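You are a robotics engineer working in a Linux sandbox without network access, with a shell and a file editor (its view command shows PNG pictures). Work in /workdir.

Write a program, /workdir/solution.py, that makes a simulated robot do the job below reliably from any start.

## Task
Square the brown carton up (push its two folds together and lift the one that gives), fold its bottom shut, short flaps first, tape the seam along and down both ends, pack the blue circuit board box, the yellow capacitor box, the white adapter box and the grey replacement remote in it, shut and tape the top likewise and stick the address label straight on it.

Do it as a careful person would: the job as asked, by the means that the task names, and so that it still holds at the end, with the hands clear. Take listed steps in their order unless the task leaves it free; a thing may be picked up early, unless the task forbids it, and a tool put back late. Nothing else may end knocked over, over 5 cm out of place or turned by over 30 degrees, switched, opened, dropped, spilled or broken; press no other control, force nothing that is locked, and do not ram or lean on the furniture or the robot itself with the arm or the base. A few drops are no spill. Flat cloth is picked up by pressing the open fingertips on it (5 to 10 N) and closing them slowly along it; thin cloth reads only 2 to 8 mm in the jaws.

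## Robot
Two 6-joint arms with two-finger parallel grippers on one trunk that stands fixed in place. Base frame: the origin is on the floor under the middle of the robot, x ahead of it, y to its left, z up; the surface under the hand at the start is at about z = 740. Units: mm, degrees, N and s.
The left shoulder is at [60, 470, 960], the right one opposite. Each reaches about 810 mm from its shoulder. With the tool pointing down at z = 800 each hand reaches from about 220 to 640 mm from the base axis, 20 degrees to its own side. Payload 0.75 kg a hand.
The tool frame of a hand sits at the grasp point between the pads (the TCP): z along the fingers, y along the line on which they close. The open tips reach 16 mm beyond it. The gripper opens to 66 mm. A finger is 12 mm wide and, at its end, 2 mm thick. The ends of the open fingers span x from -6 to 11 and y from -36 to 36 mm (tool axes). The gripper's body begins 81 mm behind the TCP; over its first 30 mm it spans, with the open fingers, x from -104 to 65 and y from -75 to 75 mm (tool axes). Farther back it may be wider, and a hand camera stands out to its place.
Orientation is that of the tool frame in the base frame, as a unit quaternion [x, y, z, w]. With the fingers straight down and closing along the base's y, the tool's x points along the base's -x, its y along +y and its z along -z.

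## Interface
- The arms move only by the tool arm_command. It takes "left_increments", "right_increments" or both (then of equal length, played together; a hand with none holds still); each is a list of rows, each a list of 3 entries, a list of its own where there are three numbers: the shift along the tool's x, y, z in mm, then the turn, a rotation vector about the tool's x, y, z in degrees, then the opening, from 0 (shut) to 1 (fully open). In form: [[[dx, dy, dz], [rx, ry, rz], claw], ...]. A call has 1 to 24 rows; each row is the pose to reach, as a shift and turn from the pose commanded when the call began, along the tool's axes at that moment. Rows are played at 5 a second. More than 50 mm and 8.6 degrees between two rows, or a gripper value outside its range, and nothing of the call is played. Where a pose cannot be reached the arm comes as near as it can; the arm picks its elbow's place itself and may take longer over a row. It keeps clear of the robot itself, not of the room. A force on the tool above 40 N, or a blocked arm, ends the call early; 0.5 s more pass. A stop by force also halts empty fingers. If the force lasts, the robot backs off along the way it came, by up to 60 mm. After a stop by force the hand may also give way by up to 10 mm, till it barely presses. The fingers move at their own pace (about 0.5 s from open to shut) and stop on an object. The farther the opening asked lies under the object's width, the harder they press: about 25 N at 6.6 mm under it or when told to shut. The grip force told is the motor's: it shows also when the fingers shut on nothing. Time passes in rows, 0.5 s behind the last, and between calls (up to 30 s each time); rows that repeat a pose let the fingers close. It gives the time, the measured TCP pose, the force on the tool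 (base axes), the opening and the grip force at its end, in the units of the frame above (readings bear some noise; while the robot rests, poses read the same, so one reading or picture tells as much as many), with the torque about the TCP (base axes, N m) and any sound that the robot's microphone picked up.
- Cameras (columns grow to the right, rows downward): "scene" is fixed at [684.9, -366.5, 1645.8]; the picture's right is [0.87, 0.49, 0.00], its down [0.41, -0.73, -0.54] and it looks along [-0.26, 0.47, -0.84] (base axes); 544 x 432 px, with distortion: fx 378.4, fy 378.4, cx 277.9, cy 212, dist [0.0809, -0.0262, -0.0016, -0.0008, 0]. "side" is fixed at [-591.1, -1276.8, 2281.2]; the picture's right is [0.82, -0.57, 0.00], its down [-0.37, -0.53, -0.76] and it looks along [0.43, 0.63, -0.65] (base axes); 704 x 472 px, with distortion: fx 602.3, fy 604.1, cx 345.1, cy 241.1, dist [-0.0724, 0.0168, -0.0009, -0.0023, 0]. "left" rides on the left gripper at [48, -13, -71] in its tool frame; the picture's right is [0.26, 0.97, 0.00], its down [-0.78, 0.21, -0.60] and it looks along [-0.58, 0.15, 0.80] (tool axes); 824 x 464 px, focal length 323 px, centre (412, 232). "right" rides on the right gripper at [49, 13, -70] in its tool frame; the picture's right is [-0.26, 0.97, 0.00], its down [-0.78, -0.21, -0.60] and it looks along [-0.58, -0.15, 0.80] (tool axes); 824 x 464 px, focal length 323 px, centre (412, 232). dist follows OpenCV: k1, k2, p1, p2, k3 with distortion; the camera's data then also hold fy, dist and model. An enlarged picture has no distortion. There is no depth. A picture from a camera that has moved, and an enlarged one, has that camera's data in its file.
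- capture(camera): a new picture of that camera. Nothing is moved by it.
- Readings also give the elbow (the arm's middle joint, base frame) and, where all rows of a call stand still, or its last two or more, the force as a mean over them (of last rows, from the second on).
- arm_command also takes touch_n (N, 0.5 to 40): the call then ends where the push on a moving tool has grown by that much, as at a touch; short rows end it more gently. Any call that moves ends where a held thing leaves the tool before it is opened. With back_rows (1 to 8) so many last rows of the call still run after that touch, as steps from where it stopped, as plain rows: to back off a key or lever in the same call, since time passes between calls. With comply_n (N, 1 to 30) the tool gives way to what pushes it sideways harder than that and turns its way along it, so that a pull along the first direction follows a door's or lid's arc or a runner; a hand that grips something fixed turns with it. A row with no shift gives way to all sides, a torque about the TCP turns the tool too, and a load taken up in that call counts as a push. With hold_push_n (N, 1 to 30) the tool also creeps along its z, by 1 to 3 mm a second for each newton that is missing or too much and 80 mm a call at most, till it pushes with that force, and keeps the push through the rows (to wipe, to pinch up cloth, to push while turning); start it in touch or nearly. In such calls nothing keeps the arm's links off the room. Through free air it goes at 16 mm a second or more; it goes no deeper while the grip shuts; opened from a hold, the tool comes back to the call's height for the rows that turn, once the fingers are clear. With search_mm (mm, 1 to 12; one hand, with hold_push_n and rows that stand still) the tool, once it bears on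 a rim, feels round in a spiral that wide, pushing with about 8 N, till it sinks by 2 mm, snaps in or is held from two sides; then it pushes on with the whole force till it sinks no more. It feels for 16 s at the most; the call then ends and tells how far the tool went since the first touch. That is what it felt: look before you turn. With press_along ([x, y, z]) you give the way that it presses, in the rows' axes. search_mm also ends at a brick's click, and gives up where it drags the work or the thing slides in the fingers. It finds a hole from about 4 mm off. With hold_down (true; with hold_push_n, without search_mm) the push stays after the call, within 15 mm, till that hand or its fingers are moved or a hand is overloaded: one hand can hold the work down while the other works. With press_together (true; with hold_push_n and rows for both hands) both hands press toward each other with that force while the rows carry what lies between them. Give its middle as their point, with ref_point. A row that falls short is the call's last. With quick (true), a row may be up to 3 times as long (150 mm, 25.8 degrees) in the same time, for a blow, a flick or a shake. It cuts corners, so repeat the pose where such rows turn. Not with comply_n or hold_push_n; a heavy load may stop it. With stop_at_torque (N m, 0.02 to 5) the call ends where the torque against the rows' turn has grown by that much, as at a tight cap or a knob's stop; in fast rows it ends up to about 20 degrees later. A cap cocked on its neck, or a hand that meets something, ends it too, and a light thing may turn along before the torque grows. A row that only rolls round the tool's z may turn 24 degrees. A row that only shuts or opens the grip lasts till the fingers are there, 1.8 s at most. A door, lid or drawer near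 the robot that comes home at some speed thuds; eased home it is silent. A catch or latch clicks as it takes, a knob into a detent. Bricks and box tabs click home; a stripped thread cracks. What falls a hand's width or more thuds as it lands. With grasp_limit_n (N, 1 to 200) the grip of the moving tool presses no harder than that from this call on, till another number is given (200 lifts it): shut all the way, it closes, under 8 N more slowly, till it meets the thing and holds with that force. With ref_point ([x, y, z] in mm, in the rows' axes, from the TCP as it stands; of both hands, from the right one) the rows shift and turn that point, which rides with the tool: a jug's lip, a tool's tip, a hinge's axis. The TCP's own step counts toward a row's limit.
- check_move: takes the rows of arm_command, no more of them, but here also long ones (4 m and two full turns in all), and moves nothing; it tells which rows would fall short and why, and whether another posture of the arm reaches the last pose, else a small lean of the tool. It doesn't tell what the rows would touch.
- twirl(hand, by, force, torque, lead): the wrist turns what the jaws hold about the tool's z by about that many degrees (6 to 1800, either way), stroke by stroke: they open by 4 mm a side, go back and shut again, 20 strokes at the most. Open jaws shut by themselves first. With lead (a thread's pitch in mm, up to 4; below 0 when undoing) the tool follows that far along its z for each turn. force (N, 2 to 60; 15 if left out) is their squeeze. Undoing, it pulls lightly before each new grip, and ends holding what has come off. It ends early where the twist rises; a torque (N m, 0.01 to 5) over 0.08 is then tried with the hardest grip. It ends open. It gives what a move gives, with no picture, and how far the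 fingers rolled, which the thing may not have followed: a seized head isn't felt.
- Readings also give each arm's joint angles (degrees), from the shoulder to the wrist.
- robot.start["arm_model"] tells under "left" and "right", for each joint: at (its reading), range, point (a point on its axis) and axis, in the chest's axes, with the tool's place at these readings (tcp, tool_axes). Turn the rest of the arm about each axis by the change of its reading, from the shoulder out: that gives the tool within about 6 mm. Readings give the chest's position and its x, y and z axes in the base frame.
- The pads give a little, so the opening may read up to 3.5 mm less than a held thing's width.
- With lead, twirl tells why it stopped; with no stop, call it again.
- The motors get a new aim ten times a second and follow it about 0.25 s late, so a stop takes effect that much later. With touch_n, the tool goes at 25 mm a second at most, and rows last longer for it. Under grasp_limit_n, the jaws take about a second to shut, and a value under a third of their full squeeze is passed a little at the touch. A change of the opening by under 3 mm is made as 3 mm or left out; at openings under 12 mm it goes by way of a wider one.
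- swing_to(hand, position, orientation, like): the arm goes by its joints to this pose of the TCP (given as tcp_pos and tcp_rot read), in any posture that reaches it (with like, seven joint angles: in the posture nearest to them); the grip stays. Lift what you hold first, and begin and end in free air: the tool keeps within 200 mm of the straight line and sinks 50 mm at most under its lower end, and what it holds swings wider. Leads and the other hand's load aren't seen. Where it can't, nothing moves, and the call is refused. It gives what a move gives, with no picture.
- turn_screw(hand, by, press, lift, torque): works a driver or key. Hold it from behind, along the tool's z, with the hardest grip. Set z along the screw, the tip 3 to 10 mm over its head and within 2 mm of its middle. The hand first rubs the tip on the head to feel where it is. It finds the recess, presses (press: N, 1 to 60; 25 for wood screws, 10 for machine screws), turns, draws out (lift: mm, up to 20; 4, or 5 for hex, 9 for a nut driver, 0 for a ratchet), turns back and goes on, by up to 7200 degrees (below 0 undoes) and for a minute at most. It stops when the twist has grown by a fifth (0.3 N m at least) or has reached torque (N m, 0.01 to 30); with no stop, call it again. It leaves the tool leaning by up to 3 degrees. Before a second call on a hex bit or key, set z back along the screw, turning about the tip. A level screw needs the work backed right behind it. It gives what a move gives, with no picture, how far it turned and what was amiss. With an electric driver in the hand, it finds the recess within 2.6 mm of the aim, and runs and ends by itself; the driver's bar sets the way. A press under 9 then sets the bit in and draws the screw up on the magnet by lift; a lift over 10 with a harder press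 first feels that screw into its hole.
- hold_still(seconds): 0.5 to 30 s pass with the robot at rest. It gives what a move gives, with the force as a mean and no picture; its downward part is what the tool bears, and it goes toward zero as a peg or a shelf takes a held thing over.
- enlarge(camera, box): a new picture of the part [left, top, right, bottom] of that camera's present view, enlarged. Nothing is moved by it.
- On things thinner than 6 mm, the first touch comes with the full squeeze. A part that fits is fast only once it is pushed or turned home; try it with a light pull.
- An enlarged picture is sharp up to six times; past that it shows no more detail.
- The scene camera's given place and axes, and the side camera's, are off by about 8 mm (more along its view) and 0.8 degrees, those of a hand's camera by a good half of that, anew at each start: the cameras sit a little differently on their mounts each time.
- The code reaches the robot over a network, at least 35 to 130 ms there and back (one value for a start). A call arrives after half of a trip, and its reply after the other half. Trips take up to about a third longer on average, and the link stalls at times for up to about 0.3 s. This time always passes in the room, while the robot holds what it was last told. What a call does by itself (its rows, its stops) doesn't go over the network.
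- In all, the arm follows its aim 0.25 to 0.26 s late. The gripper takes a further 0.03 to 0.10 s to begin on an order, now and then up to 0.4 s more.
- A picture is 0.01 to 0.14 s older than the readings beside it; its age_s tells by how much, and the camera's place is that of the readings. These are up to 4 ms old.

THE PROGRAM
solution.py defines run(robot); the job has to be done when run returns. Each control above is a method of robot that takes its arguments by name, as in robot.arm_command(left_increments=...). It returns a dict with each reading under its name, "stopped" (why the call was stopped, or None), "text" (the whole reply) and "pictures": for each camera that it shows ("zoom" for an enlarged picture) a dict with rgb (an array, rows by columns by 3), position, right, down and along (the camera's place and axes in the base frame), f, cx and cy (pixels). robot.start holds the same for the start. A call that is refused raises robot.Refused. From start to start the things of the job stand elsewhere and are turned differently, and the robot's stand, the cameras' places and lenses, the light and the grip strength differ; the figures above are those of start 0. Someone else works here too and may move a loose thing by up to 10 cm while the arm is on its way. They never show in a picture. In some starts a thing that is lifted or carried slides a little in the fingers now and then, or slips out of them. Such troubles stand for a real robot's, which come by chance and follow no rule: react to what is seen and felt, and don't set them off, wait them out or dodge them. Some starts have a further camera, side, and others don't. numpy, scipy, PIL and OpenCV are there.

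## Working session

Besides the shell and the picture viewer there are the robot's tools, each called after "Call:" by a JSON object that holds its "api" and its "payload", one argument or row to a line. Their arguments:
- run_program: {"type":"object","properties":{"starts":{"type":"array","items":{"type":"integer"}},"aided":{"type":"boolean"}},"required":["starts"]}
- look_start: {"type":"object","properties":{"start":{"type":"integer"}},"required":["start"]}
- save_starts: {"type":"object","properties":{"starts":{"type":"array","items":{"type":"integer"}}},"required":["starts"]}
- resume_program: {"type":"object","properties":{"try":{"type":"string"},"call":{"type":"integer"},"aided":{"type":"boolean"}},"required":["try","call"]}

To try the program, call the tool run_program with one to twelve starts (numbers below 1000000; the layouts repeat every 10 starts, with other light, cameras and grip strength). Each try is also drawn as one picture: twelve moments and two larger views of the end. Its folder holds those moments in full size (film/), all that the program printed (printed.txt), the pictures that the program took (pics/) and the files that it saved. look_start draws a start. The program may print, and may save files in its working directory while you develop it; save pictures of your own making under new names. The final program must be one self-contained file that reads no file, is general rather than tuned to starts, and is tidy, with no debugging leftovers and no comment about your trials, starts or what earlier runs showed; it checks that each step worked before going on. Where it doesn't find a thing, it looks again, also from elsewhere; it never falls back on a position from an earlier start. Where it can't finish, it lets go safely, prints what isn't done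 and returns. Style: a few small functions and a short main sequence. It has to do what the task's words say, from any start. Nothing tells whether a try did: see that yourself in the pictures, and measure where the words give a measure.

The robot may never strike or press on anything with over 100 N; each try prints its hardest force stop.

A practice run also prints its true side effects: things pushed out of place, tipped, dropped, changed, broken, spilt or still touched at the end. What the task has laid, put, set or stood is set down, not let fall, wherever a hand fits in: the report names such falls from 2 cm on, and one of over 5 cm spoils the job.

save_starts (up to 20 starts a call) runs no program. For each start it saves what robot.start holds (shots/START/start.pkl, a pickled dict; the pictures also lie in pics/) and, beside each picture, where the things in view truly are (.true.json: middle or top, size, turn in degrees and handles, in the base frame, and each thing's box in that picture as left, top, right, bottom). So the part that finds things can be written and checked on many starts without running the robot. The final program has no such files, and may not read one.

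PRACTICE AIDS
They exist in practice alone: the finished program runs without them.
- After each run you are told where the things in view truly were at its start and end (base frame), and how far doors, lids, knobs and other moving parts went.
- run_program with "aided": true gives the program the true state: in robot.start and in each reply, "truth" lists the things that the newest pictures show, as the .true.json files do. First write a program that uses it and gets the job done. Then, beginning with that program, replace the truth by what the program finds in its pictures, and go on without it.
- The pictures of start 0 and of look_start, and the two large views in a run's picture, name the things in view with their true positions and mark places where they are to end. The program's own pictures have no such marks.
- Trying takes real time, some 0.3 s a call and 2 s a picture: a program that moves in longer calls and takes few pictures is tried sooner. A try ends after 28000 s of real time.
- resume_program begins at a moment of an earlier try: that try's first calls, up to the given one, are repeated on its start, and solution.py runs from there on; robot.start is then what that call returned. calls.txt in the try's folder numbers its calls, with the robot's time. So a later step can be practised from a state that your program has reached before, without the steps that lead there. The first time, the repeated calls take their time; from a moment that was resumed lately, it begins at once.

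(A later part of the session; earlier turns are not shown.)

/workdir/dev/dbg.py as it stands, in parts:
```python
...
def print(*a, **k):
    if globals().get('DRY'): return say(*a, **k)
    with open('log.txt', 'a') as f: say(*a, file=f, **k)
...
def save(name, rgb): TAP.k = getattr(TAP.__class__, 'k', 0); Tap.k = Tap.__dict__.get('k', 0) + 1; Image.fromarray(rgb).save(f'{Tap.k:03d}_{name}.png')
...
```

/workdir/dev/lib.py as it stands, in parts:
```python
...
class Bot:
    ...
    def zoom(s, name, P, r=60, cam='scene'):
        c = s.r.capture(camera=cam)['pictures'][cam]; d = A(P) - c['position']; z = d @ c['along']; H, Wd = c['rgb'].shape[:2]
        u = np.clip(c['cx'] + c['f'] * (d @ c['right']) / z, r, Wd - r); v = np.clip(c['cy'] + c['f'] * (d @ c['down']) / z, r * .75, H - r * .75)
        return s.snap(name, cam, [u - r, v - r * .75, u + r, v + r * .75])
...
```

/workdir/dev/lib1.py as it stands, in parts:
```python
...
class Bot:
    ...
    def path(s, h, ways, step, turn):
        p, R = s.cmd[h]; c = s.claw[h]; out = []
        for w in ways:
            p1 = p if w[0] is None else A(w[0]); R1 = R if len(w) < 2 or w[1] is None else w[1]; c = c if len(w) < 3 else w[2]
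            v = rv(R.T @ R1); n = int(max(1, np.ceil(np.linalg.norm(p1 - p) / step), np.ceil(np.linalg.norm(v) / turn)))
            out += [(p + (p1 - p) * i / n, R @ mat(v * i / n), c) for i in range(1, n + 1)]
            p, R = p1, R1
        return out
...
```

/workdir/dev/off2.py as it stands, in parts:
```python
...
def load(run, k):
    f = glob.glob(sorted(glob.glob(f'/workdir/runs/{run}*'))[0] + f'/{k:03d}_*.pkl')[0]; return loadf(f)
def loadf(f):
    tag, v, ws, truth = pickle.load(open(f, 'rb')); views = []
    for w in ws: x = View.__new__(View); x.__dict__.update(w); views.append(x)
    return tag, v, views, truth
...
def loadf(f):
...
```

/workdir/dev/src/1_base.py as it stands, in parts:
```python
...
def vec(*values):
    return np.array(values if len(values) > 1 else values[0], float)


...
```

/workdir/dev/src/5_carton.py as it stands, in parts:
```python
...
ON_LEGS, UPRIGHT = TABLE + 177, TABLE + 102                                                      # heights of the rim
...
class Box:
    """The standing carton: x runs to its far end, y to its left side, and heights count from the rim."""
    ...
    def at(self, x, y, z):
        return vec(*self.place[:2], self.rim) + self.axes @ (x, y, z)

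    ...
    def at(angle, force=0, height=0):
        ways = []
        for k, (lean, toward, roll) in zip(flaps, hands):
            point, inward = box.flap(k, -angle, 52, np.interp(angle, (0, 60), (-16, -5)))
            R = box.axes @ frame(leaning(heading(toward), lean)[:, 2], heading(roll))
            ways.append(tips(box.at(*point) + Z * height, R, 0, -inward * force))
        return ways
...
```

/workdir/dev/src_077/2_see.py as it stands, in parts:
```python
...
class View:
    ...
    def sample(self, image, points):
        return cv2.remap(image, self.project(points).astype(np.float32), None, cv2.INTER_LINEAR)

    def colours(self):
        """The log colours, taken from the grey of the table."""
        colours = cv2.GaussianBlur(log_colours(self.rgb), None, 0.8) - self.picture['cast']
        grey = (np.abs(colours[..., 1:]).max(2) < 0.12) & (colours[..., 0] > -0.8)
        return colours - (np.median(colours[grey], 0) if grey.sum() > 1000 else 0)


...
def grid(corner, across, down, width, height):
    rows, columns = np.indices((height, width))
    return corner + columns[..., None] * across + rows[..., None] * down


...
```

```bash
cd /workdir/runs && cut -c1-200 078_start36/log.txt | head -70; for d in 078_start*; do echo "== $d"; grep -h "RAISE\|STOP\|TXT\|^calib" $d/log.txt | grep -v "heard: snap" | cut -c1-170 | head -8; done
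```

```text
-- 0 calibrate
calibration 17245 0.11 4407 4639
-- 1 clear_gun_away
1 151s gun [469.9  -1.1 798.6  43.9] q0.47 2 | red ta[ 512 -129  769]y-13.0t0
2 188s gun [536.6  -4.6 797.5 102.9] q0.31 2 | red ta[ 512 -129  769]y-13.0t0
3 188s gun [ 519.8 -126.9  796.3  346.4] q0.48 2 | red ta[ 512 -129  769]y-13.0t0
4 197s gun [ 518.9 -126.9  797.4  347.1] q0.05 2 | 
5 197s gun [546.8   5.3 798.1 101.4] q0.37 2 | 
6 206s gun [462.6 118.5 799.4 219.5] q0.41 2 | red ta[ 512 -129  769]y-13.0t0
7 206s gun [ 241.5 -315.1  797.9  220.9] q-0.51 1 | red ta[ 512 -129  769]y-13.0t0
8 216s gun [ 218.2 -353.3  797.9  267. ] q-0.46 2 | 
RAISE the tape gun is nowhere to be seen ['_run_module_as_main', '_run_code', 'clear_gun_away', 'take_gun', 'seek_gun']
clear_gun_away: the tape gun is nowhere to be seen
WITHDRAW 215.7 
9 216s mishap l:e[-2  1 10]F[1 0 0]w66  blue c[369 466 753]y-83.0t0 yellow[471 470 755]y-104.0t0 white [558 489 757]y-82.0t0 grey r[ 599 -285  749]y-13.0t0 addres[665 526 815]y-114.0t0
10 231s gun [475.2  -4.5 797.   41.4] q0.47 2 | 
11 241s gun [533.4  -5.7 797.5 105. ] q0.32 2 | red ta[ 512 -129  769]y-13.0t0
12 241s gun [ 518.8 -126.4  796.3  346.9] q0.48 2 | red ta[ 512 -129  769]y-13.0t0
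13 250s gun [ 518.5 -126.9  797.7  347. ] q0.05 2 | 
14 250s gun [547.7   6.1 797.5 100.6] q0.38 2 | 
15 260s gun [462.1 119.1 799.7 220.5] q0.41 2 | red ta[ 512 -129  769]y-13.0t0
16 260s gun [ 240.9 -313.4  797.6  220. ] q-0.52 1 | red ta[ 512 -129  769]y-13.0t0
17 270s gun [ 218.9 -347.7  797.4  266.9] q-0.47 2 | 
RAISE the tape gun is nowhere to be seen ['_run_module_as_main', '_run_code', 'clear_gun_away', 'take_gun', 'seek_gun']
clear_gun_away: the tape gun is nowhere to be seen
WITHDRAW 270.3 
18 270s mishap l:e[-1  0  0]F[-1  1  1]w66  blue c[369 466 753]y-83.0t0 yellow[471 470 755]y-104.0t0 white [558 489 757]y-82.0t0 grey r[ 599 -285  749]y-13.0t0 addres[665 526 815]y-114.0t0
19 286s gun [473.5  -3.5 798.3  42. ] q0.46 2 | 
20 296s gun [531.8  -2.5 797.4 105.7] q0.32 2 | red ta[ 512 -129  769]y-13.0t0
21 296s gun [ 520.3 -127.2  795.8  346.3] q0.48 2 | red ta[ 512 -129  769]y-13.0t0
22 305s gun [ 520.6 -125.   797.8   -9.1] q0.06 2 | 
23 305s gun [547.3   5.8 797.9 101.3] q0.37 2 | 
24 315s gun [462.2 118.6 799.2 219.9] q0.40 2 | red ta[ 512 -129  769]y-13.0t0
25 315s gun [ 240.5 -313.2  797.8  220.1] q-0.51 1 | red ta[ 512 -129  769]y-13.0t0
26 324s gun [ 220.7 -348.7  798.1  268. ] q-0.43 2 | 
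RAISE the tape gun is nowhere to be seen ['_run_module_as_main', '_run_code', 'clear_gun_away', 'take_gun', 'seek_gun']
clear_gun_away: the tape gun is nowhere to be seen
WITHDRAW 324.0 
27 324s mishap l:e[-1  1 -1]F[0 1 0]w66  blue c[369 466 753]y-83.0t0 yellow[471 470 755]y-104.0t0 white [558 489 757]y-82.0t0 grey r[ 599 -285  749]y-13.0t0 addres[665 526 815]y-114.0t0
28 340s gun [462.6  -2.4 798.5  46.6] q0.46 2 | 
29 350s gun [534.   -4.9 797.8 103.6] q0.31 2 | red ta[ 512 -129  769]y-13.0t0
30 350s gun [ 519.1 -126.3  796.1  346.8] q0.48 2 | red ta[ 512 -129  769]y-13.0t0
31 359s gun [ 520.7 -125.3  798.2   -9.1] q0.06 2 | 
32 359s gun [544.9  -0.8 799.2 101.6] q0.37 2 | 
33 368s gun [463.3 115.7 799.3 216.4] q0.40 2 | red ta[ 512 -129  769]y-13.0t0
34 368s gun [ 241.6 -315.1  797.9  221. ] q-0.56 1 | red ta[ 512 -129  769]y-13.0t0
35 377s gun [ 218.6 -348.6  798.3  267.2] q-0.42 2 | 
RAISE the tape gun is nowhere to be seen ['_run_module_as_main', '_run_code', 'clear_gun_away', 'take_gun', 'seek_gun']
clear_gun_away: the tape gun is nowhere to be seen
WITHDRAW 377.3 
36 377s mishap l:e[-2  1 -1]F[0 0 0]w66  blue c[369 466 753]y-83.0t0 yellow[471 470 755]y-104.0t0 white [558 489 757]y-82.0t0 grey r[ 599 -285  749]y-13.0t0 addres[665 526 815]y-114.0t0
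RAISE given up ['_run_module_as_main', '_run_code']
TROUBLE at stage 1 392.9 given up
== 078_start36
calibration 17245 0.11 4407 4639
RAISE the tape gun is nowhere to be seen ['_run_module_as_main', '_run_code', 'clear_gun_away', 'take_gun', 'seek_gun']
RAISE the tape gun is nowhere to be seen ['_run_module_as_main', '_run_code', 'clear_gun_away', 'take_gun', 'seek_gun']
RAISE the tape gun is nowhere to be seen ['_run_module_as_main', '_run_code', 'clear_gun_away', 'take_gun', 'seek_gun']
RAISE the tape gun is nowhere to be seen ['_run_module_as_main', '_run_code', 'clear_gun_away', 'take_gun', 'seek_gun']
RAISE given up ['_run_module_as_main', '_run_code']
== 078_start38
calibration 16014 0.15 3582 3164
== 078_start60
calibration 14303 0.13 2280 4447
RAISE the tape gun does not lie where it was put ['_run_module_as_main', '_run_code', 'shut_and_tape', 'park_gun', 'lay_gun']
== 078_start61
calibration 14934 0.18 1803 4041
STOP 289.7 stopped in row 6 (left hand): the force on the tool passed its limit at 40 N (the readings are from after the stop); the commanded
== 078_start62
calibration 11565 0.19 1438 3018
== 078_start63
calibration 17191 0.16 3208 4772
STOP 1272.5 stopped in row 7 (left hand): the held thing left the tool; the commanded pose is now the measured one
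RAISE stopped in row 7 (left hand): the held thing left the tool ['pack', 'pick', 'take', 'go', 'move']
== 078_start64
calibration 22295 0.21 3929 4307
STOP 293.2 stopped in row 15 (right hand): the force on the tool passed its limit at 40 N (the readings are from after the stop); the command
STOP 1906.4 stopped in row 1 (right hand): the force on the tool passed its limit at 40 N (the readings are from after the stop); the commande
== 078_start65
calibration 14088 0.13 2180 4175
== 078_start66
calibration 16274 0.15 1970 5728
STOP 1170.5 stopped in row 7 (left hand): the held thing left the tool; the commanded pose is now the measured one
RAISE stopped in row 7 (left hand): the held thing left the tool ['pack', 'pick', 'take', 'go', 'move']
== 078_start67
calibration 20028 0.16 2933 4633
== 078_start68
calibration 13711 0.14 1680 4192
TXT 857.2 right hand out of reach, approached as far as the arm can: row 13 (row 13: the arm would meet the robot's body; short by 4.0 mm an
TXT 1754.0 right hand out of reach, approached as far as the arm can: row 12 (row 12: the arm would meet the robot's body; short by 3.0 mm an
== 078_start69
calibration 14143 0.14 1762 4654
STOP 1274.3 stopped in row 6 (left hand): the held thing left the tool; the commanded pose is now the measured one
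RAISE stopped in row 6 (left hand): the held thing left the tool ['pack', 'pick', 'take', 'go', 'move']
STOP 1400.0 stopped in row 7 (right hand): the held thing left the tool; the commanded pose is now the measured one
RAISE stopped in row 7 (right hand): the held thing left the tool ['pack', 'pick', 'take', 'go', 'move']
```

```bash
cd /workdir/dev && cat sh.py off2.py | head -60; python3 -c "
from PIL import Image
fs=['../runs/078_start36/003_gun.jpg','../runs/078_start36/004_gun.jpg','../runs/078_start66/001_gun.jpg']
ims=[Image.open(f) for f in fs]; print([i.size for i in ims])
m=Image.new('RGB',(max(i.size[0] for i in ims),432*3))
for k,i in enumerate(ims): m.paste(i,(0,432*k))
m.save('/tmp/m.png')
"
```

```text
#!/usr/bin/env python3
"""sh.py RUN height k1 k2 ...: montage of the debug pictures k of a run"""
import sys, glob, cv2, numpy as np
d = sorted(glob.glob(f'/workdir/runs/{sys.argv[1]}*'))[0]; h = int(sys.argv[2]); ims = []
for k in sys.argv[3:]:
    for f in glob.glob(f'{d}/{int(k):03d}_*.jpg'):
        im = cv2.imread(f); im = cv2.resize(im, (im.shape[1] * h // im.shape[0], h), interpolation=cv2.INTER_AREA); cv2.putText(im, f.split('/')[-1][:-4], (3, 14), 0, .5, (0, 255, 255), 1); ims.append(im)
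rows = [[]]
for im in ims:
    if sum(i.shape[1] for i in rows[-1]) + im.shape[1] > 1650 and rows[-1]: rows.append([])
    rows[-1].append(im)
rows = [np.hstack(r) for r in rows]; w = max(r.shape[1] for r in rows)
cv2.imwrite('/tmp/m.png', np.vstack([np.pad(r, ((0, 0), (0, w - r.shape[1]), (0, 0))) for r in rows]))
import glob, pickle, sys
src = ''.join(open(f).read() for f in sorted(glob.glob('/workdir/dev/src/*.py'))); exec(src)
np.set_printoptions(precision=2, suppress=True, linewidth=200)
def load(run, k):
    f = glob.glob(sorted(glob.glob(f'/workdir/runs/{run}*'))[0] + f'/{k:03d}_*.pkl')[0]; return loadf(f)
def loadf(f):
    tag, v, ws, truth = pickle.load(open(f, 'rb')); views = []
    for w in ws: x = View.__new__(View); x.__dict__.update(w); views.append(x)
    return tag, v, views, truth
def seen(*a): pass
from PIL import Image
import os
_loadf = loadf; _casts = {}
def loadf(f):
    tag, v, views, truth = _loadf(f); d = os.path.dirname(f)
    if d not in _casts:
        class P: pass
        def pics(n, k):
            out = []
            for g in sorted(glob.glob(f'{d}/pics/*_{n}.png'))[:k]: p = P(); p.rgb = np.array(Image.open(g).convert('RGB')); out.append(p)
            return colour_cast(out)
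        _casts[d] = dict(scene=pics('zoom', 8), left=pics('left', 11), right=pics('right', 11))
    for w in views:
        w.__dict__.setdefault('screens', [])
        if 'cast' not in w.picture: w.picture['cast'] = _casts[d]['scene' if w.place[2] > 1350 else 'left' if w.place[1] > -150 else 'right']
    return tag, v, views, truth
def note(*a): pass
[(1307, 432), (1307, 432), (1307, 432)]
```

View /tmp/m.png

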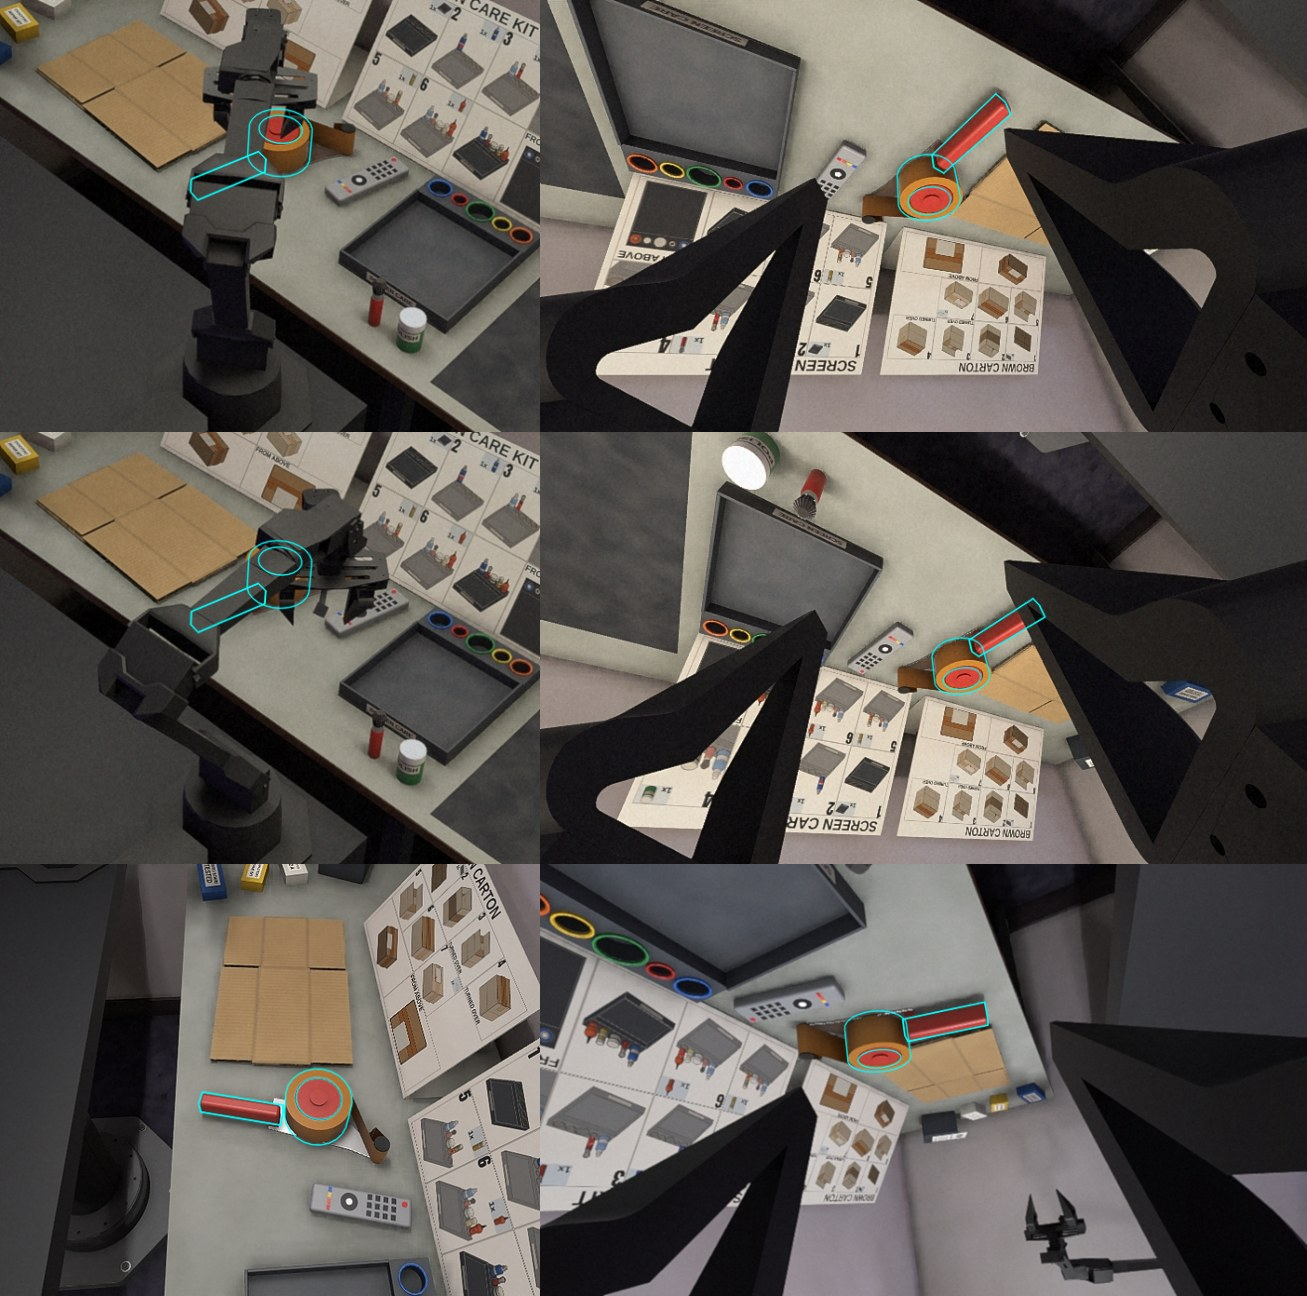

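```bash
cd /workdir/dev && ./sh.py 078_start36 400 1 2 && python3 - <<'E'
import glob,json
for d in sorted(glob.glob('/workdir/runs/07[678]_start*')):
    f=sorted(glob.glob(d+'/pics/*scene.json')+glob.glob(d+'/pics/*zoom.json'))
    j=json.load(open(f[0])); print(d[-11:], [round(v) for v in j['position']], end='; ')
E
```

```text
076_start33 [675, -432, 1635]; 076_start39 [233, -587, 1488]; 076_start40 [510, -606, 1483]; 076_start41 [116, -1293, 1734]; 076_start42 [-223, -557, 2296]; 076_start43 [-347, -811, 2139]; 076_start44 [-58, -427, 1545]; 076_start45 [635, -1047, 2048]; 076_start46 [93, -518, 1988]; 076_start47 [503, -506, 1627]; 076_start48 [527, -380, 1644]; 076_start49 [228, -377, 1677]; 077_start41 [116, -1293, 1734]; 077_start44 [-58, -427, 1545]; 077_start50 [-67, -404, 1542]; 077_start51 [773, -718, 1809]; 077_start52 [164, -70, 1781]; 077_start53 [664, -777, 1816]; 077_start54 [38, -352, 1656]; 077_start55 [363, -381, 1660]; 077_start56 [141, 51, 1812]; 077_start57 [-8, 511, 1654]; 077_start58 [486, -475, 1570]; 077_start59 [203, -487, 1577]; 078_start36 [-766, -1169, 2202]; 078_start38 [-899, -1193, 1973]; 078_start60 [536, -626, 1449]; 078_start61 [205, -604, 1422]; 078_start62 [67, 216, 2135]; 078_start63 [621, -496, 1602]; 078_start64 [-174, -495, 1908]; 078_start65 [576, -600, 1921]; 078_start66 [453, -539, 1604]; 078_start67 [604, -851, 1764]; 078_start68 [707, -600, 1882]; 078_start69 [264, -564, 1526]; 
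```

View /tmp/m.png

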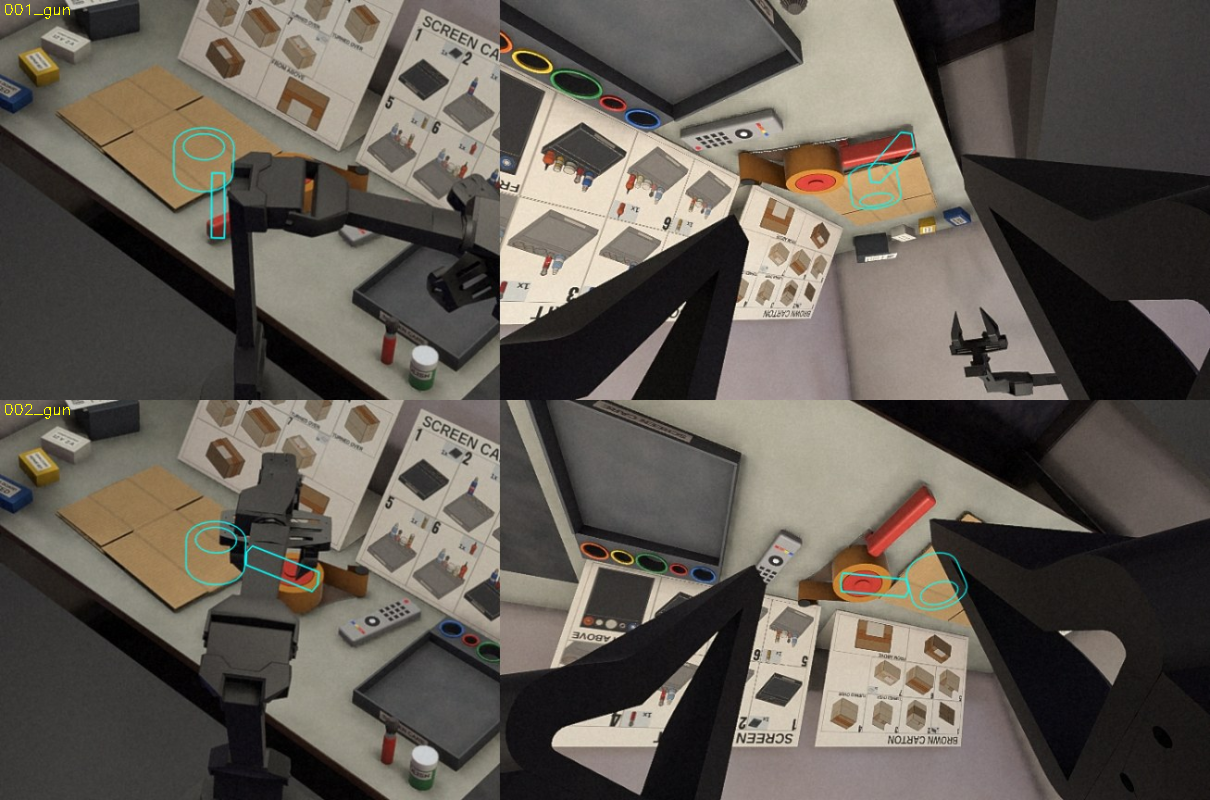

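```bash
cd /workdir/runs && n=$(grep -n "does not lie" 078_start60/log.txt | head -1 | cut -d: -f1); sed -n "$((n-5)),$((n+14))p" 078_start60/log.txt | cut -c1-170; echo; for d in 078_start*; do echo -n "${d:9}: "; grep -h " gun \[" $d/log.txt | grep -o "q[-0-9.]* " | tr -d 'q\n'; echo -n " | "; grep -h " corner " $d/log.txt | sed -E 's/.*r:e(\[[^]]*\]).*ROLLER\[ *([-0-9]+).*/\1\2/' | tr '\n' ' '; echo; done | cut -c1-200
```

```text
TXT 1791.1 heard: snap
135 1793s cut l:e[3 5 0]F[-6  6 17]w0 r:e[-3  2  5]F[-4  6 -2]w23 ROLLER[-145    4  -48] lean14 tilt-1 yaw-0 c[ 377 -123  792]y156t90 bt90 w88 lt90 ft90 rt90 bb90 lb90
136 1808s held [-195.2   33.1   -4.1    1.5    6.2    0.4] q0.76 1 | red ta[  22 -177  969]y22.0t6
137 1814s laid l:e[2 2 8]F[ 2 -1 -2]w0  c[ 377 -123  792]y156t90 red ta[  24 -180  861]y21.0t0 bt90 lt90 ft90 w88 rt90 bb90 lb90
138 1819s gun [  22.1 -179.9  890.    21.2] q0.59 2 | red ta[  24 -180  862]y21.0t0
RAISE the tape gun does not lie where it was put ['_run_module_as_main', '_run_code', 'shut_and_tape', 'park_gun', 'lay_gun']
shut_and_tape: the tape gun does not lie where it was put
WITHDRAW 1836.4 
139 1836s mishap l:e[-1  1  2]F[5 0 1]w66  c[ 377 -123  792]y156t90 blue c[406 -49 757]y-114.0t0 yellow[469 -82 762]y-116.0t0 white [345  -8 764]y-109.0t0 grey r[407 -64 
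140 1847s gun [412.5 -85.8 799.4 339.9] q0.46 2 | 
141 1857s gun [425.5 -98.2 800.3 344. ] q0.47 2 | red ta[  24 -180  862]y21.0t0
142 1857s gun [ 425.6 -101.   801.4  344.6] q0.44 2 | red ta[  24 -180  862]y21.0t0
143 1866s gun [411.5 -91.6 800.8 336.7] q0.42 2 | red ta[  24 -180  862]y21.0t0
144 1866s gun [408.1 -87.  799.5 338.6] q0.47 2 | red ta[  24 -180  862]y21.0t0
145 1876s gun [408.6 -95.3 801.  344.9] q0.40 2 | red ta[  24 -180  862]y21.0t0
146 1876s gun [  19.7 -177.3  890.3   19.9] q0.94 1 | red ta[  24 -180  862]y21.0t0
147 1888s gun [  21.8 -180.1  889.9   21.1] q0.69 2 | red ta[  24 -180  862]y21.0t0
148 1898s lift l:e[ 0 -2 -2]F[-1  1  0]w66 ROLLER[-164 -208   42] lean90 tilt90 yaw-141 c[ 377 -123  792]y156t90 red ta[  23 -181  891]y21.0t0 w88 bt90 rt90 ft90
149 1901s held [-190.9   33.3   -1.6    0.7   -0.3    0.2] q0.68 1 | red ta[  16 -181  971]y21.0t0
150 1906s laid l:e[ 0 -2 -2]F[0 0 0]w66  c[ 377 -123  792]y156t90 red ta[  24 -181  862]y20.0t0 w88 bt90 rt90 ft90 fb90

36: 0.47 0.31 0.48 0.05 0.37 0.41 -0.51 -0.46 0.47 0.32 0.48 0.05 0.38 0.41 -0.52 -0.47 0.46 0.32 0.48 0.06 0.37 0.40 -0.51 -0.43 0.46 0.31 0.48 0.06 0.37 0.40 -0.56 -0.42  | 
38: 0.90 0.91 0.95 0.88 0.87 0.88 0.86 0.92 0.92  | [-1 -2 -3]90 [ 0 -3  1]88 
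60: 0.90 0.94 0.73 0.73 0.75 0.72 0.59 0.46 0.47 0.44 0.42 0.47 0.40 0.94 0.69 0.73 0.62 0.66 0.76 0.95  | [-1  0 -2]93 [-1  2  0]77 [-1 -1 -1]75 
61: 0.92 0.93 0.88 0.87 0.86 0.85 0.90 0.86 0.94  | [ 0 -1 -3]89 [0 0 2]87 
62: 0.91 0.93 0.89 0.87 0.90 0.86 0.89 0.89 0.93  | [ 0 -2 -1]95 [-1 -2 -2]79 
63: 0.92 0.94 0.97 0.94 0.95 0.95 0.96 0.90 0.95  | [ 0 -2  3]98 [-3 -1  1]84 
64: 0.91 0.88 0.96 0.94 0.97 0.93 0.96 0.95 0.88  | [ 0  0 -2]90 [-1  1 -3]82 
65: 0.92 0.94 0.92 0.91 0.92 0.90 0.92 0.90 0.95  | [ 1 -4  1]98 [-1 -2  0]81 
66: 0.91 0.94 0.92 0.87 0.91 0.90 0.88 0.87 0.95  | [ 0  0 -3]90 [ 0 -2 -2]87 
67: 0.92 0.95 0.93 0.92 0.95 0.94 0.95 0.93 0.96  | [-1 -1 -1]92 [-1 -1  2]85 
68: 0.92 0.95 0.92 0.94 0.95 0.94 0.94 0.94 0.95  | [-1  0  0]83 [-1 -2 -1]79 
69: 0.93 0.93 0.87 0.78 0.87 0.71 0.78 0.80 0.93  | [ 0 -1 -3]92 [-1 -2 -3]87 
```

```bash
cd /workdir/dev && ./sh.py 078_start60 330 136 138 147 149; grep -h " held \[" ../runs/078_start60/log.txt | grep -o "q[-0-9.]* " | tr -d 'q\n'; echo; for d in ../runs/078_start*; do grep -h " held \[" $d/log.txt | grep -o "q[-0-9.]* " | tr -d 'q' | sort -n | head -1 | tr -d '\n'; done; echo; for d in ../runs/078_start*; do echo -n "${d: -2}: "; grep -h "^tape \[" $d/log.txt | tr -d '[]' | awk '{printf "%.0f ", $3}'; echo; done
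```

```text
0.66 0.98 0.97 0.97 0.96 0.96 0.77 0.98 0.97 0.97 0.97 0.97 0.76 0.68 0.98 0.98 0.97 0.96 0.98 0.68 0.96 
0.90 0.66 0.97 0.96 0.96 0.93 0.84 0.97 0.92 0.91 0.92 
36: 
38: 20 14 16 21 11 20 11 18 12 11 
60: 18 17 17 21 10 18 19 18 12 10 
61: 20 15 17 22 12 20 14 18 16 10 
62: 11 16 18 22 11 10 17 20 20 9 
63: 18 16 19 21 11 16 18 20 11 11 
64: 21 17 18 19 11 21 17 20 3 9 
65: 13 15 17 21 13 12 14 19 12 12 
66: 18 17 18 22 11 17 16 20 19 11 
67: 20 17 18 22 12 20 18 20 13 9 
68: 14 16 17 21 11 14 16 18 12 11 
69: 19 8 17 22 13 20 13 18 19 11 
```

View /tmp/m.png

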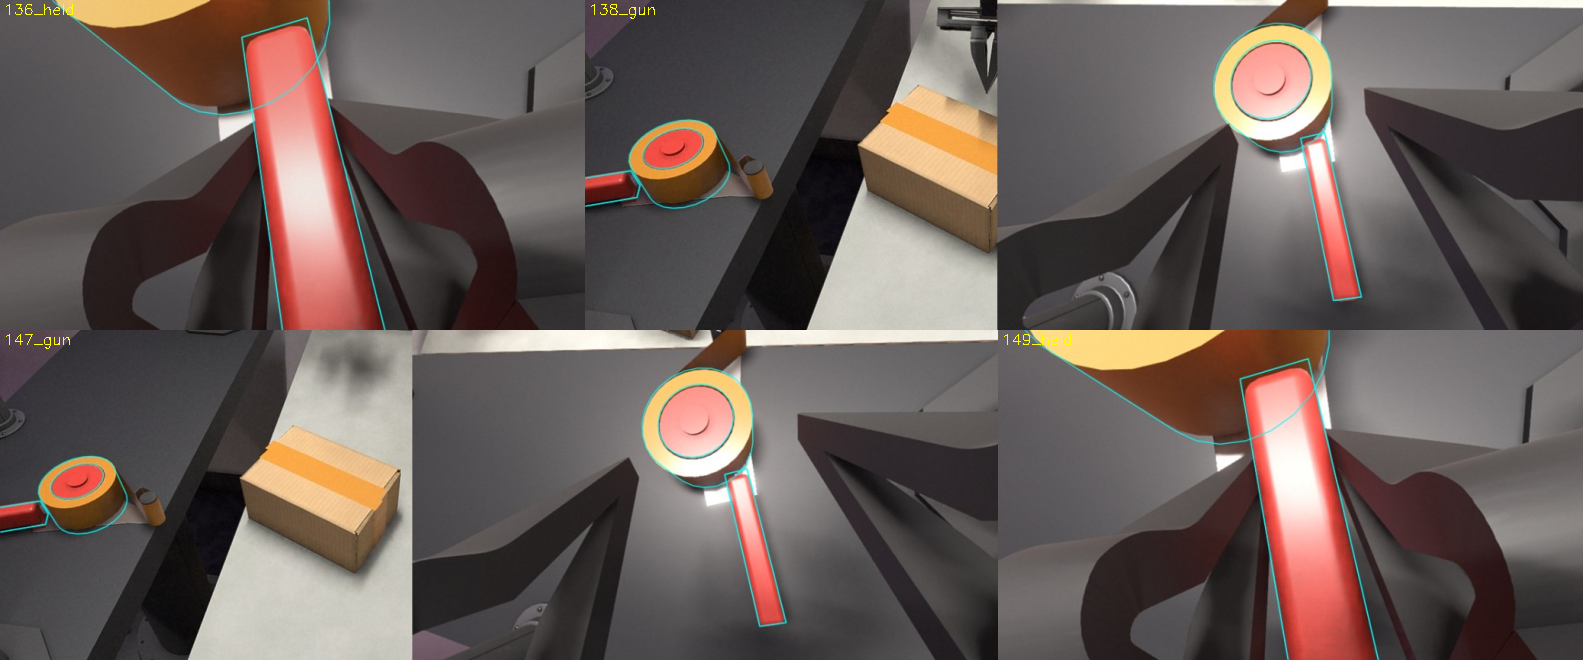

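```bash
cd /workdir/dev && python3 - <<'E'
exec(open('off2.py').read())
tag,v,views,truth=load('078_start60',149); im=views[0].rgb; print(im.shape)
for y in range(80,464,48): print(y, im[y, 380+int((y-80)*0.16):480+int((y-80)*0.3):22].tolist())
# rectified tops
out=[]
for run in ('078_start60','078_start62','078_start68','078_start64'):
    d=sorted(glob.glob(f'/workdir/runs/{run}*'))[0]
    fs=sorted(glob.glob(d+'/*_tape.jpg'))
    row=[cv2.resize(cv2.imread(f),(330,250),interpolation=cv2.INTER_AREA) for f in fs[-5:]]
    out.append(np.hstack(row))
cv2.imwrite('/tmp/m.png',np.vstack(out))
E
```

```text
(464, 824, 3)
80 [[255, 176, 166], [254, 175, 167], [255, 141, 131], [195, 106, 102], [103, 99, 99]]
128 [[255, 214, 207], [255, 217, 209], [255, 174, 166], [242, 91, 83], [113, 108, 109]]
176 [[255, 250, 245], [255, 252, 247], [255, 231, 224], [220, 67, 58], [73, 35, 37], [97, 89, 87]]
224 [[255, 250, 245], [255, 253, 248], [255, 250, 244], [213, 63, 54], [84, 71, 71], [84, 43, 47]]
272 [[254, 205, 197], [253, 206, 199], [255, 199, 192], [195, 59, 50], [105, 102, 102], [82, 78, 76]]
320 [[252, 146, 139], [254, 149, 139], [255, 146, 139], [197, 63, 54], [68, 65, 67], [43, 30, 30], [81, 78, 76]]
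368 [[240, 112, 105], [246, 114, 105], [240, 107, 99], [182, 61, 53], [62, 51, 52], [66, 63, 65], [76, 72, 70]]
416 [[223, 90, 80], [219, 88, 79], [197, 79, 72], [158, 55, 50], [82, 25, 21], [49, 47, 48], [52, 29, 33]]
```

View /tmp/m.png

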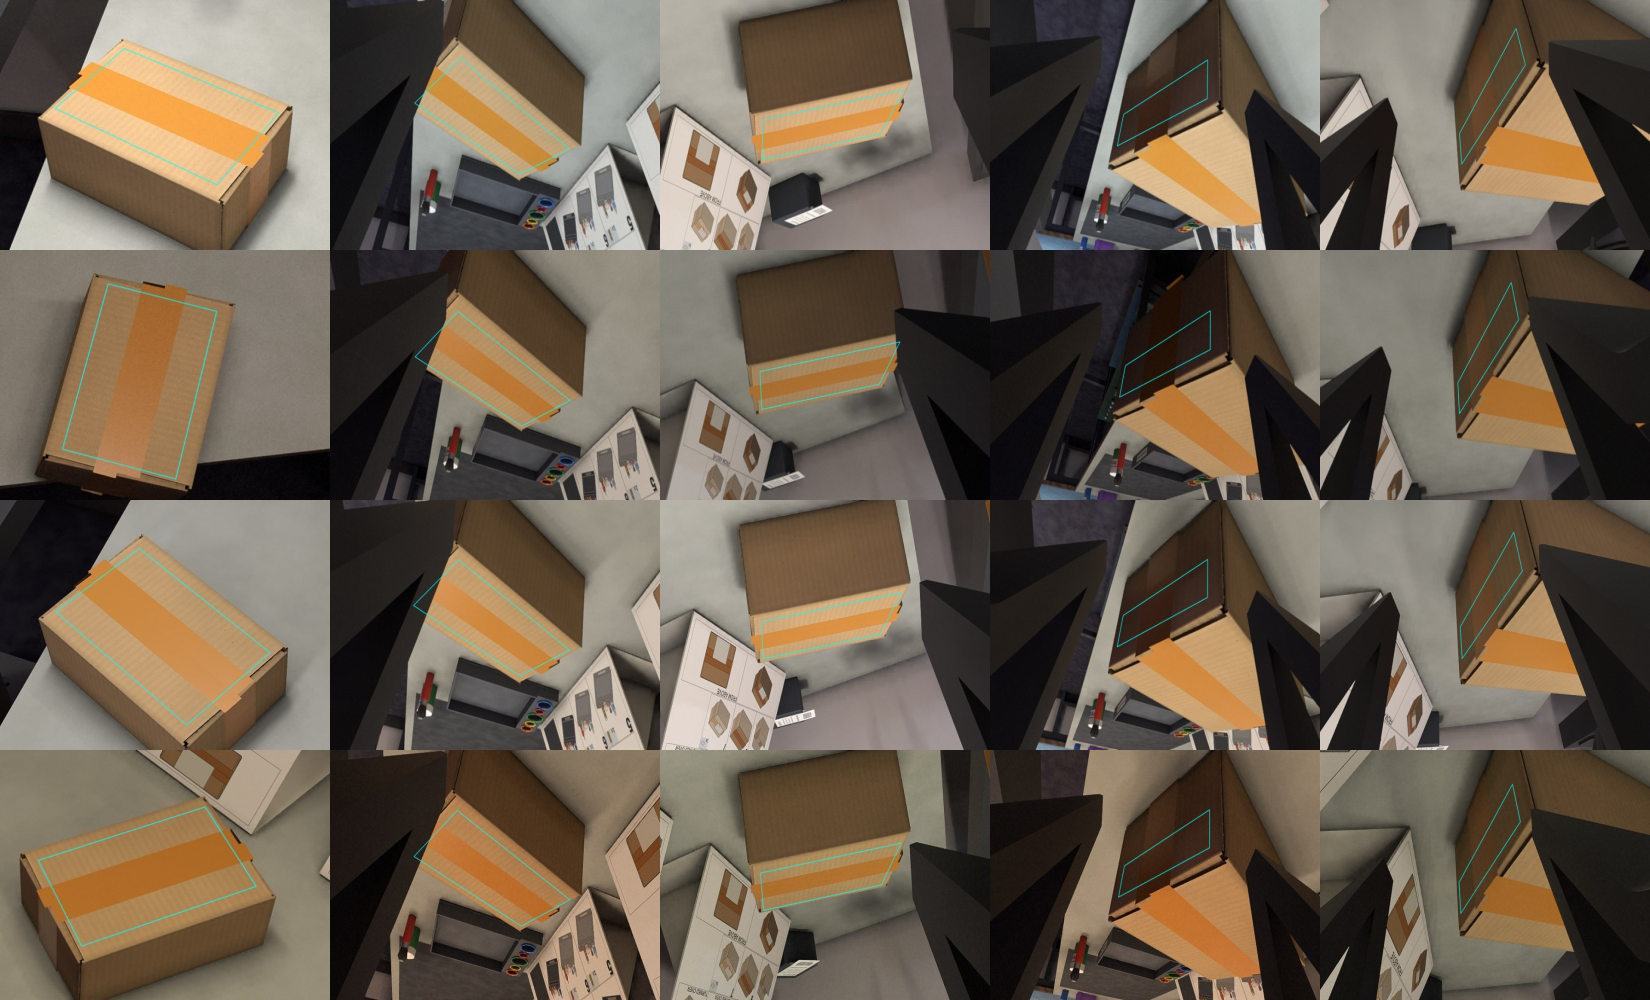

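```bash
cd /workdir/dev && python3 - <<'E' 2>&1 | cut -c1-200
exec(open('off2.py').read())
rows=[]
for d in sorted(glob.glob('/workdir/runs/07[678]_start*')):
    fs=sorted(glob.glob(d+'/*.pkl')); box=None; group=[]
    for f in fs:
        n=os.path.basename(f)
        if n.endswith('_box.pkl'): lastbox=f
        if n.endswith('_tape.pkl'): group.append((f,lastbox))
    byb={}
    for f,b in group: byb.setdefault(b,[]).append(f)
    for b,g in byb.items():
        tag,v,views,truth=loadf(b)
        for f,end in zip(g[-2:],(-1,1)):
            view=loadf(f)[2][0]
            rim=ON_LEGS if view.place[2]>1000 else UPRIGHT
            box=Box(v[:3],rim)
            c=view.sample(view.colours(), grid(box.at(112*end,0,-14)-box.y*60, box.y, -Z*2,121,16))
            dlt=c[:,48:73].mean(1)-np.concatenate([c[:,:18],c[:,-18:]],1).mean(1)
            rows.append((np.percentile(dlt[:,1],15)*100,d[-11:],os.path.basename(f)[:3],end,np.median(dlt,0)*100, np.percentile(norm(dlt*(0.5,1,1),axis=1),15)*100, view.place[2].round()))
rows.sort(key=lambda r:r[0])
print(len(rows))
for r in rows[:22]: print(*[np.round(x,1) if not isinstance(x,str) else x for x in r])
E
```

```text
142
-3.3 076_start43 087 1 [-1.6 -2.4  1.6] 3.0 991.0
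-0.6 076_start43 086 -1 [ 0.6 -0.4  0.9] 0.6 1017.0
-0.4 076_start43 059 -1 [1.3 0.  0.9] 0.5 1016.0
0.1 077_start51 057 1 [-1.5  0.3  0.3] 0.4 1013.0
0.2 077_start51 056 -1 [-1.   1.6  1.5] 1.7 1009.0
0.3 076_start43 060 1 [25.9  0.5 -9.7] 15.5 1064.0
2.8 078_start64 139 -1 [-5.7  7.5 18.1] 10.3 939.0
3.0 077_start44 139 -1 [ 2.5  6.2 10.8] 9.9 942.0
4.5 077_start54 139 -1 [-4.4  8.8 13.5] 9.7 938.0
7.9 077_start44 140 1 [9.7 8.5 1. ] 9.4 944.0
8.3 077_start54 140 1 [6.6 9.2 2.6] 9.2 940.0
9.0 078_start64 140 1 [ 5.8 10.2  5.7] 9.9 948.0
9.0 078_start62 145 1 [5.8 9.3 4.8] 10.5 952.0
9.0 077_start58 156 1 [8.9 9.5 3.9] 11.0 943.0
9.2 076_start48 141 1 [6.6 9.7 4.7] 10.9 952.0
9.2 076_start44 055 1 [10.   9.4  2.4] 10.7 1019.0
9.3 078_start67 140 1 [3.8 9.7 5. ] 10.6 945.0
9.8 077_start44 056 1 [ 9.9 10.5  4. ] 11.3 1019.0
10.0 076_start48 054 1 [ 1.  10.1  5.2] 11.2 1024.0
10.1 076_start42 144 1 [ 5.6 10.2  6. ] 12.0 950.0
10.2 078_start60 057 1 [ 5.6 10.5  4.8] 11.4 1028.0
10.2 078_start61 146 1 [ 2.6 10.5  6.4] 12.0 947.0
```

```bash
cd /workdir/dev && python3 - <<'E' 2>&1 | cut -c1-220
exec(open('off2.py').read())
walls=[];tops=[]
def stat(view,box,start,direction,length):
    c=view.sample(view.colours(), grid(start-box.y*60, box.y, direction*2,121,length//2))
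    dlt=c[:,48:73].mean(1)-np.concatenate([c[:,:18],c[:,-18:]],1).mean(1)
    return vec([np.percentile(dlt@(0,1,w),15)*100 for w in (0,.3,.6,1)])
for d in sorted(glob.glob('/workdir/runs/07[678]_start*')):
    fs=sorted(glob.glob(d+'/*.pkl')); group=[]
    for f in fs:
        n=os.path.basename(f)
        if n.endswith('_box.pkl'): lastbox=f
        if n.endswith('_tape.pkl'): group.append((f,lastbox))
    byb={}
    for f,b in group: byb.setdefault(b,[]).append(f)
    for b,g in byb.items():
        tag,v,views,truth=loadf(b); vs=[loadf(f)[2][0] for f in g]
        box=Box(v[:3],ON_LEGS if vs[-2].place[2]>985 else UPRIGHT)
        for f,view,end in zip(g[-2:],vs[-2:],(-1,1)): walls.append((stat(view,box,box.at(112*end,0,-14),-Z,32),d[-11:]+os.path.basename(f)[:3]))
        tops.append((np.max([stat(w,box,box.at(-100,0,4),box.x,200) for w in vs[:-2]],0),d[-11:]+os.path.basename(g[0])[:3]))
for name,rows in (('walls',walls),('tops',tops)):
    for k in range(4): print(name,k,np.sort([r[0][k] for r in rows])[:14].round(1))
E
```

```text
walls 0 [-0.6 -0.4  0.1  0.2  0.3  2.8  2.8  3.   4.5  7.9  8.3  9.   9.   9. ]
walls 1 [-2.7 -0.4 -0.1  0.1  0.3  5.3  5.5  6.7  6.8  7.5  8.6  9.6  9.8 10. ]
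walls 2 [-5.8 -0.3 -0.   0.1  0.6  7.3  7.5  8.2  8.8  9.1 10.1 10.2 10.6 11. ]
walls 3 [-10.   -0.3  -0.2   0.1   0.3   7.    9.1  10.4  10.8  11.   11.8  11.8  12.1  12.4]
tops 0 [-1.2 -1.  -0.2  0.6  3.6  3.9 13.4 14.3 14.4 14.7 14.8 15.  15.5 15.9]
tops 1 [-1.1 -0.7 -0.2  1.3  1.3  1.6 18.  19.  19.5 21.1 21.4 21.5 23.3 24.1]
tops 2 [-1.2 -1.  -0.9 -0.5 -0.1  2.6 22.6 23.7 24.6 27.2 27.9 28.4 31.  32.3]
tops 3 [-4.7 -4.1 -0.7 -0.3 -0.2  4.  28.7 30.  31.3 35.4 36.7 37.5 41.3 43.2]
```

```bash
cd /workdir/dev && python3 - <<'E' 2>&1 | cut -c1-220
exec(open('off2.py').read())
ims=[]
def stat(view,box,start,direction,length):
    c=view.sample(view.colours(), grid(start-box.y*60, box.y, direction*2,121,length//2))
    dlt=c[:,48:73].mean(1)-np.concatenate([c[:,:18],c[:,-18:]],1).mean(1)
    return vec([np.percentile(dlt@(0,1,w),15)*100 for w in (0,.6)])
for d in sorted(glob.glob('/workdir/runs/07[678]_start*')):
    fs=sorted(glob.glob(d+'/*.pkl')); group=[]
    for f in fs:
        n=os.path.basename(f)
        if n.endswith('_box.pkl'): lastbox=f
        if n.endswith('_tape.pkl'): group.append((f,lastbox))
    byb={}
    for f,b in group: byb.setdefault(b,[]).append(f)
    for b,g in byb.items():
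        tag,v,views,truth=loadf(b); vs=[loadf(f)[2][0] for f in g]
        box=Box(v[:3],ON_LEGS if vs[-2].place[2]>985 else UPRIGHT)
        s=np.max([stat(w,box,box.at(-100,0,4),box.x,200) for w in vs[:-2]],0)
        if s[1]<15: print(d[-11:],os.path.basename(g[0]),s,len(vs)); ims.append(cv2.resize(cv2.imread(g[0][:-3]+'jpg'),(400,300)))
cv2.imwrite('/tmp/m.png',np.vstack([np.hstack(ims[:3]),np.hstack(ims[3:6])]))
E
```

```text
076_start43 058_tape.pkl [-1.2 -0.9] 3
076_start43 085_tape.pkl [-0.96 -0.52] 3
076_start48 052_tape.pkl [ 3.86 -1.25] 3
076_start48 139_tape.pkl [ 3.61 -0.98] 3
077_start51 053_tape.pkl [-0.23 -0.15] 5
077_start57 167_tape.pkl [0.58 2.59] 5
```

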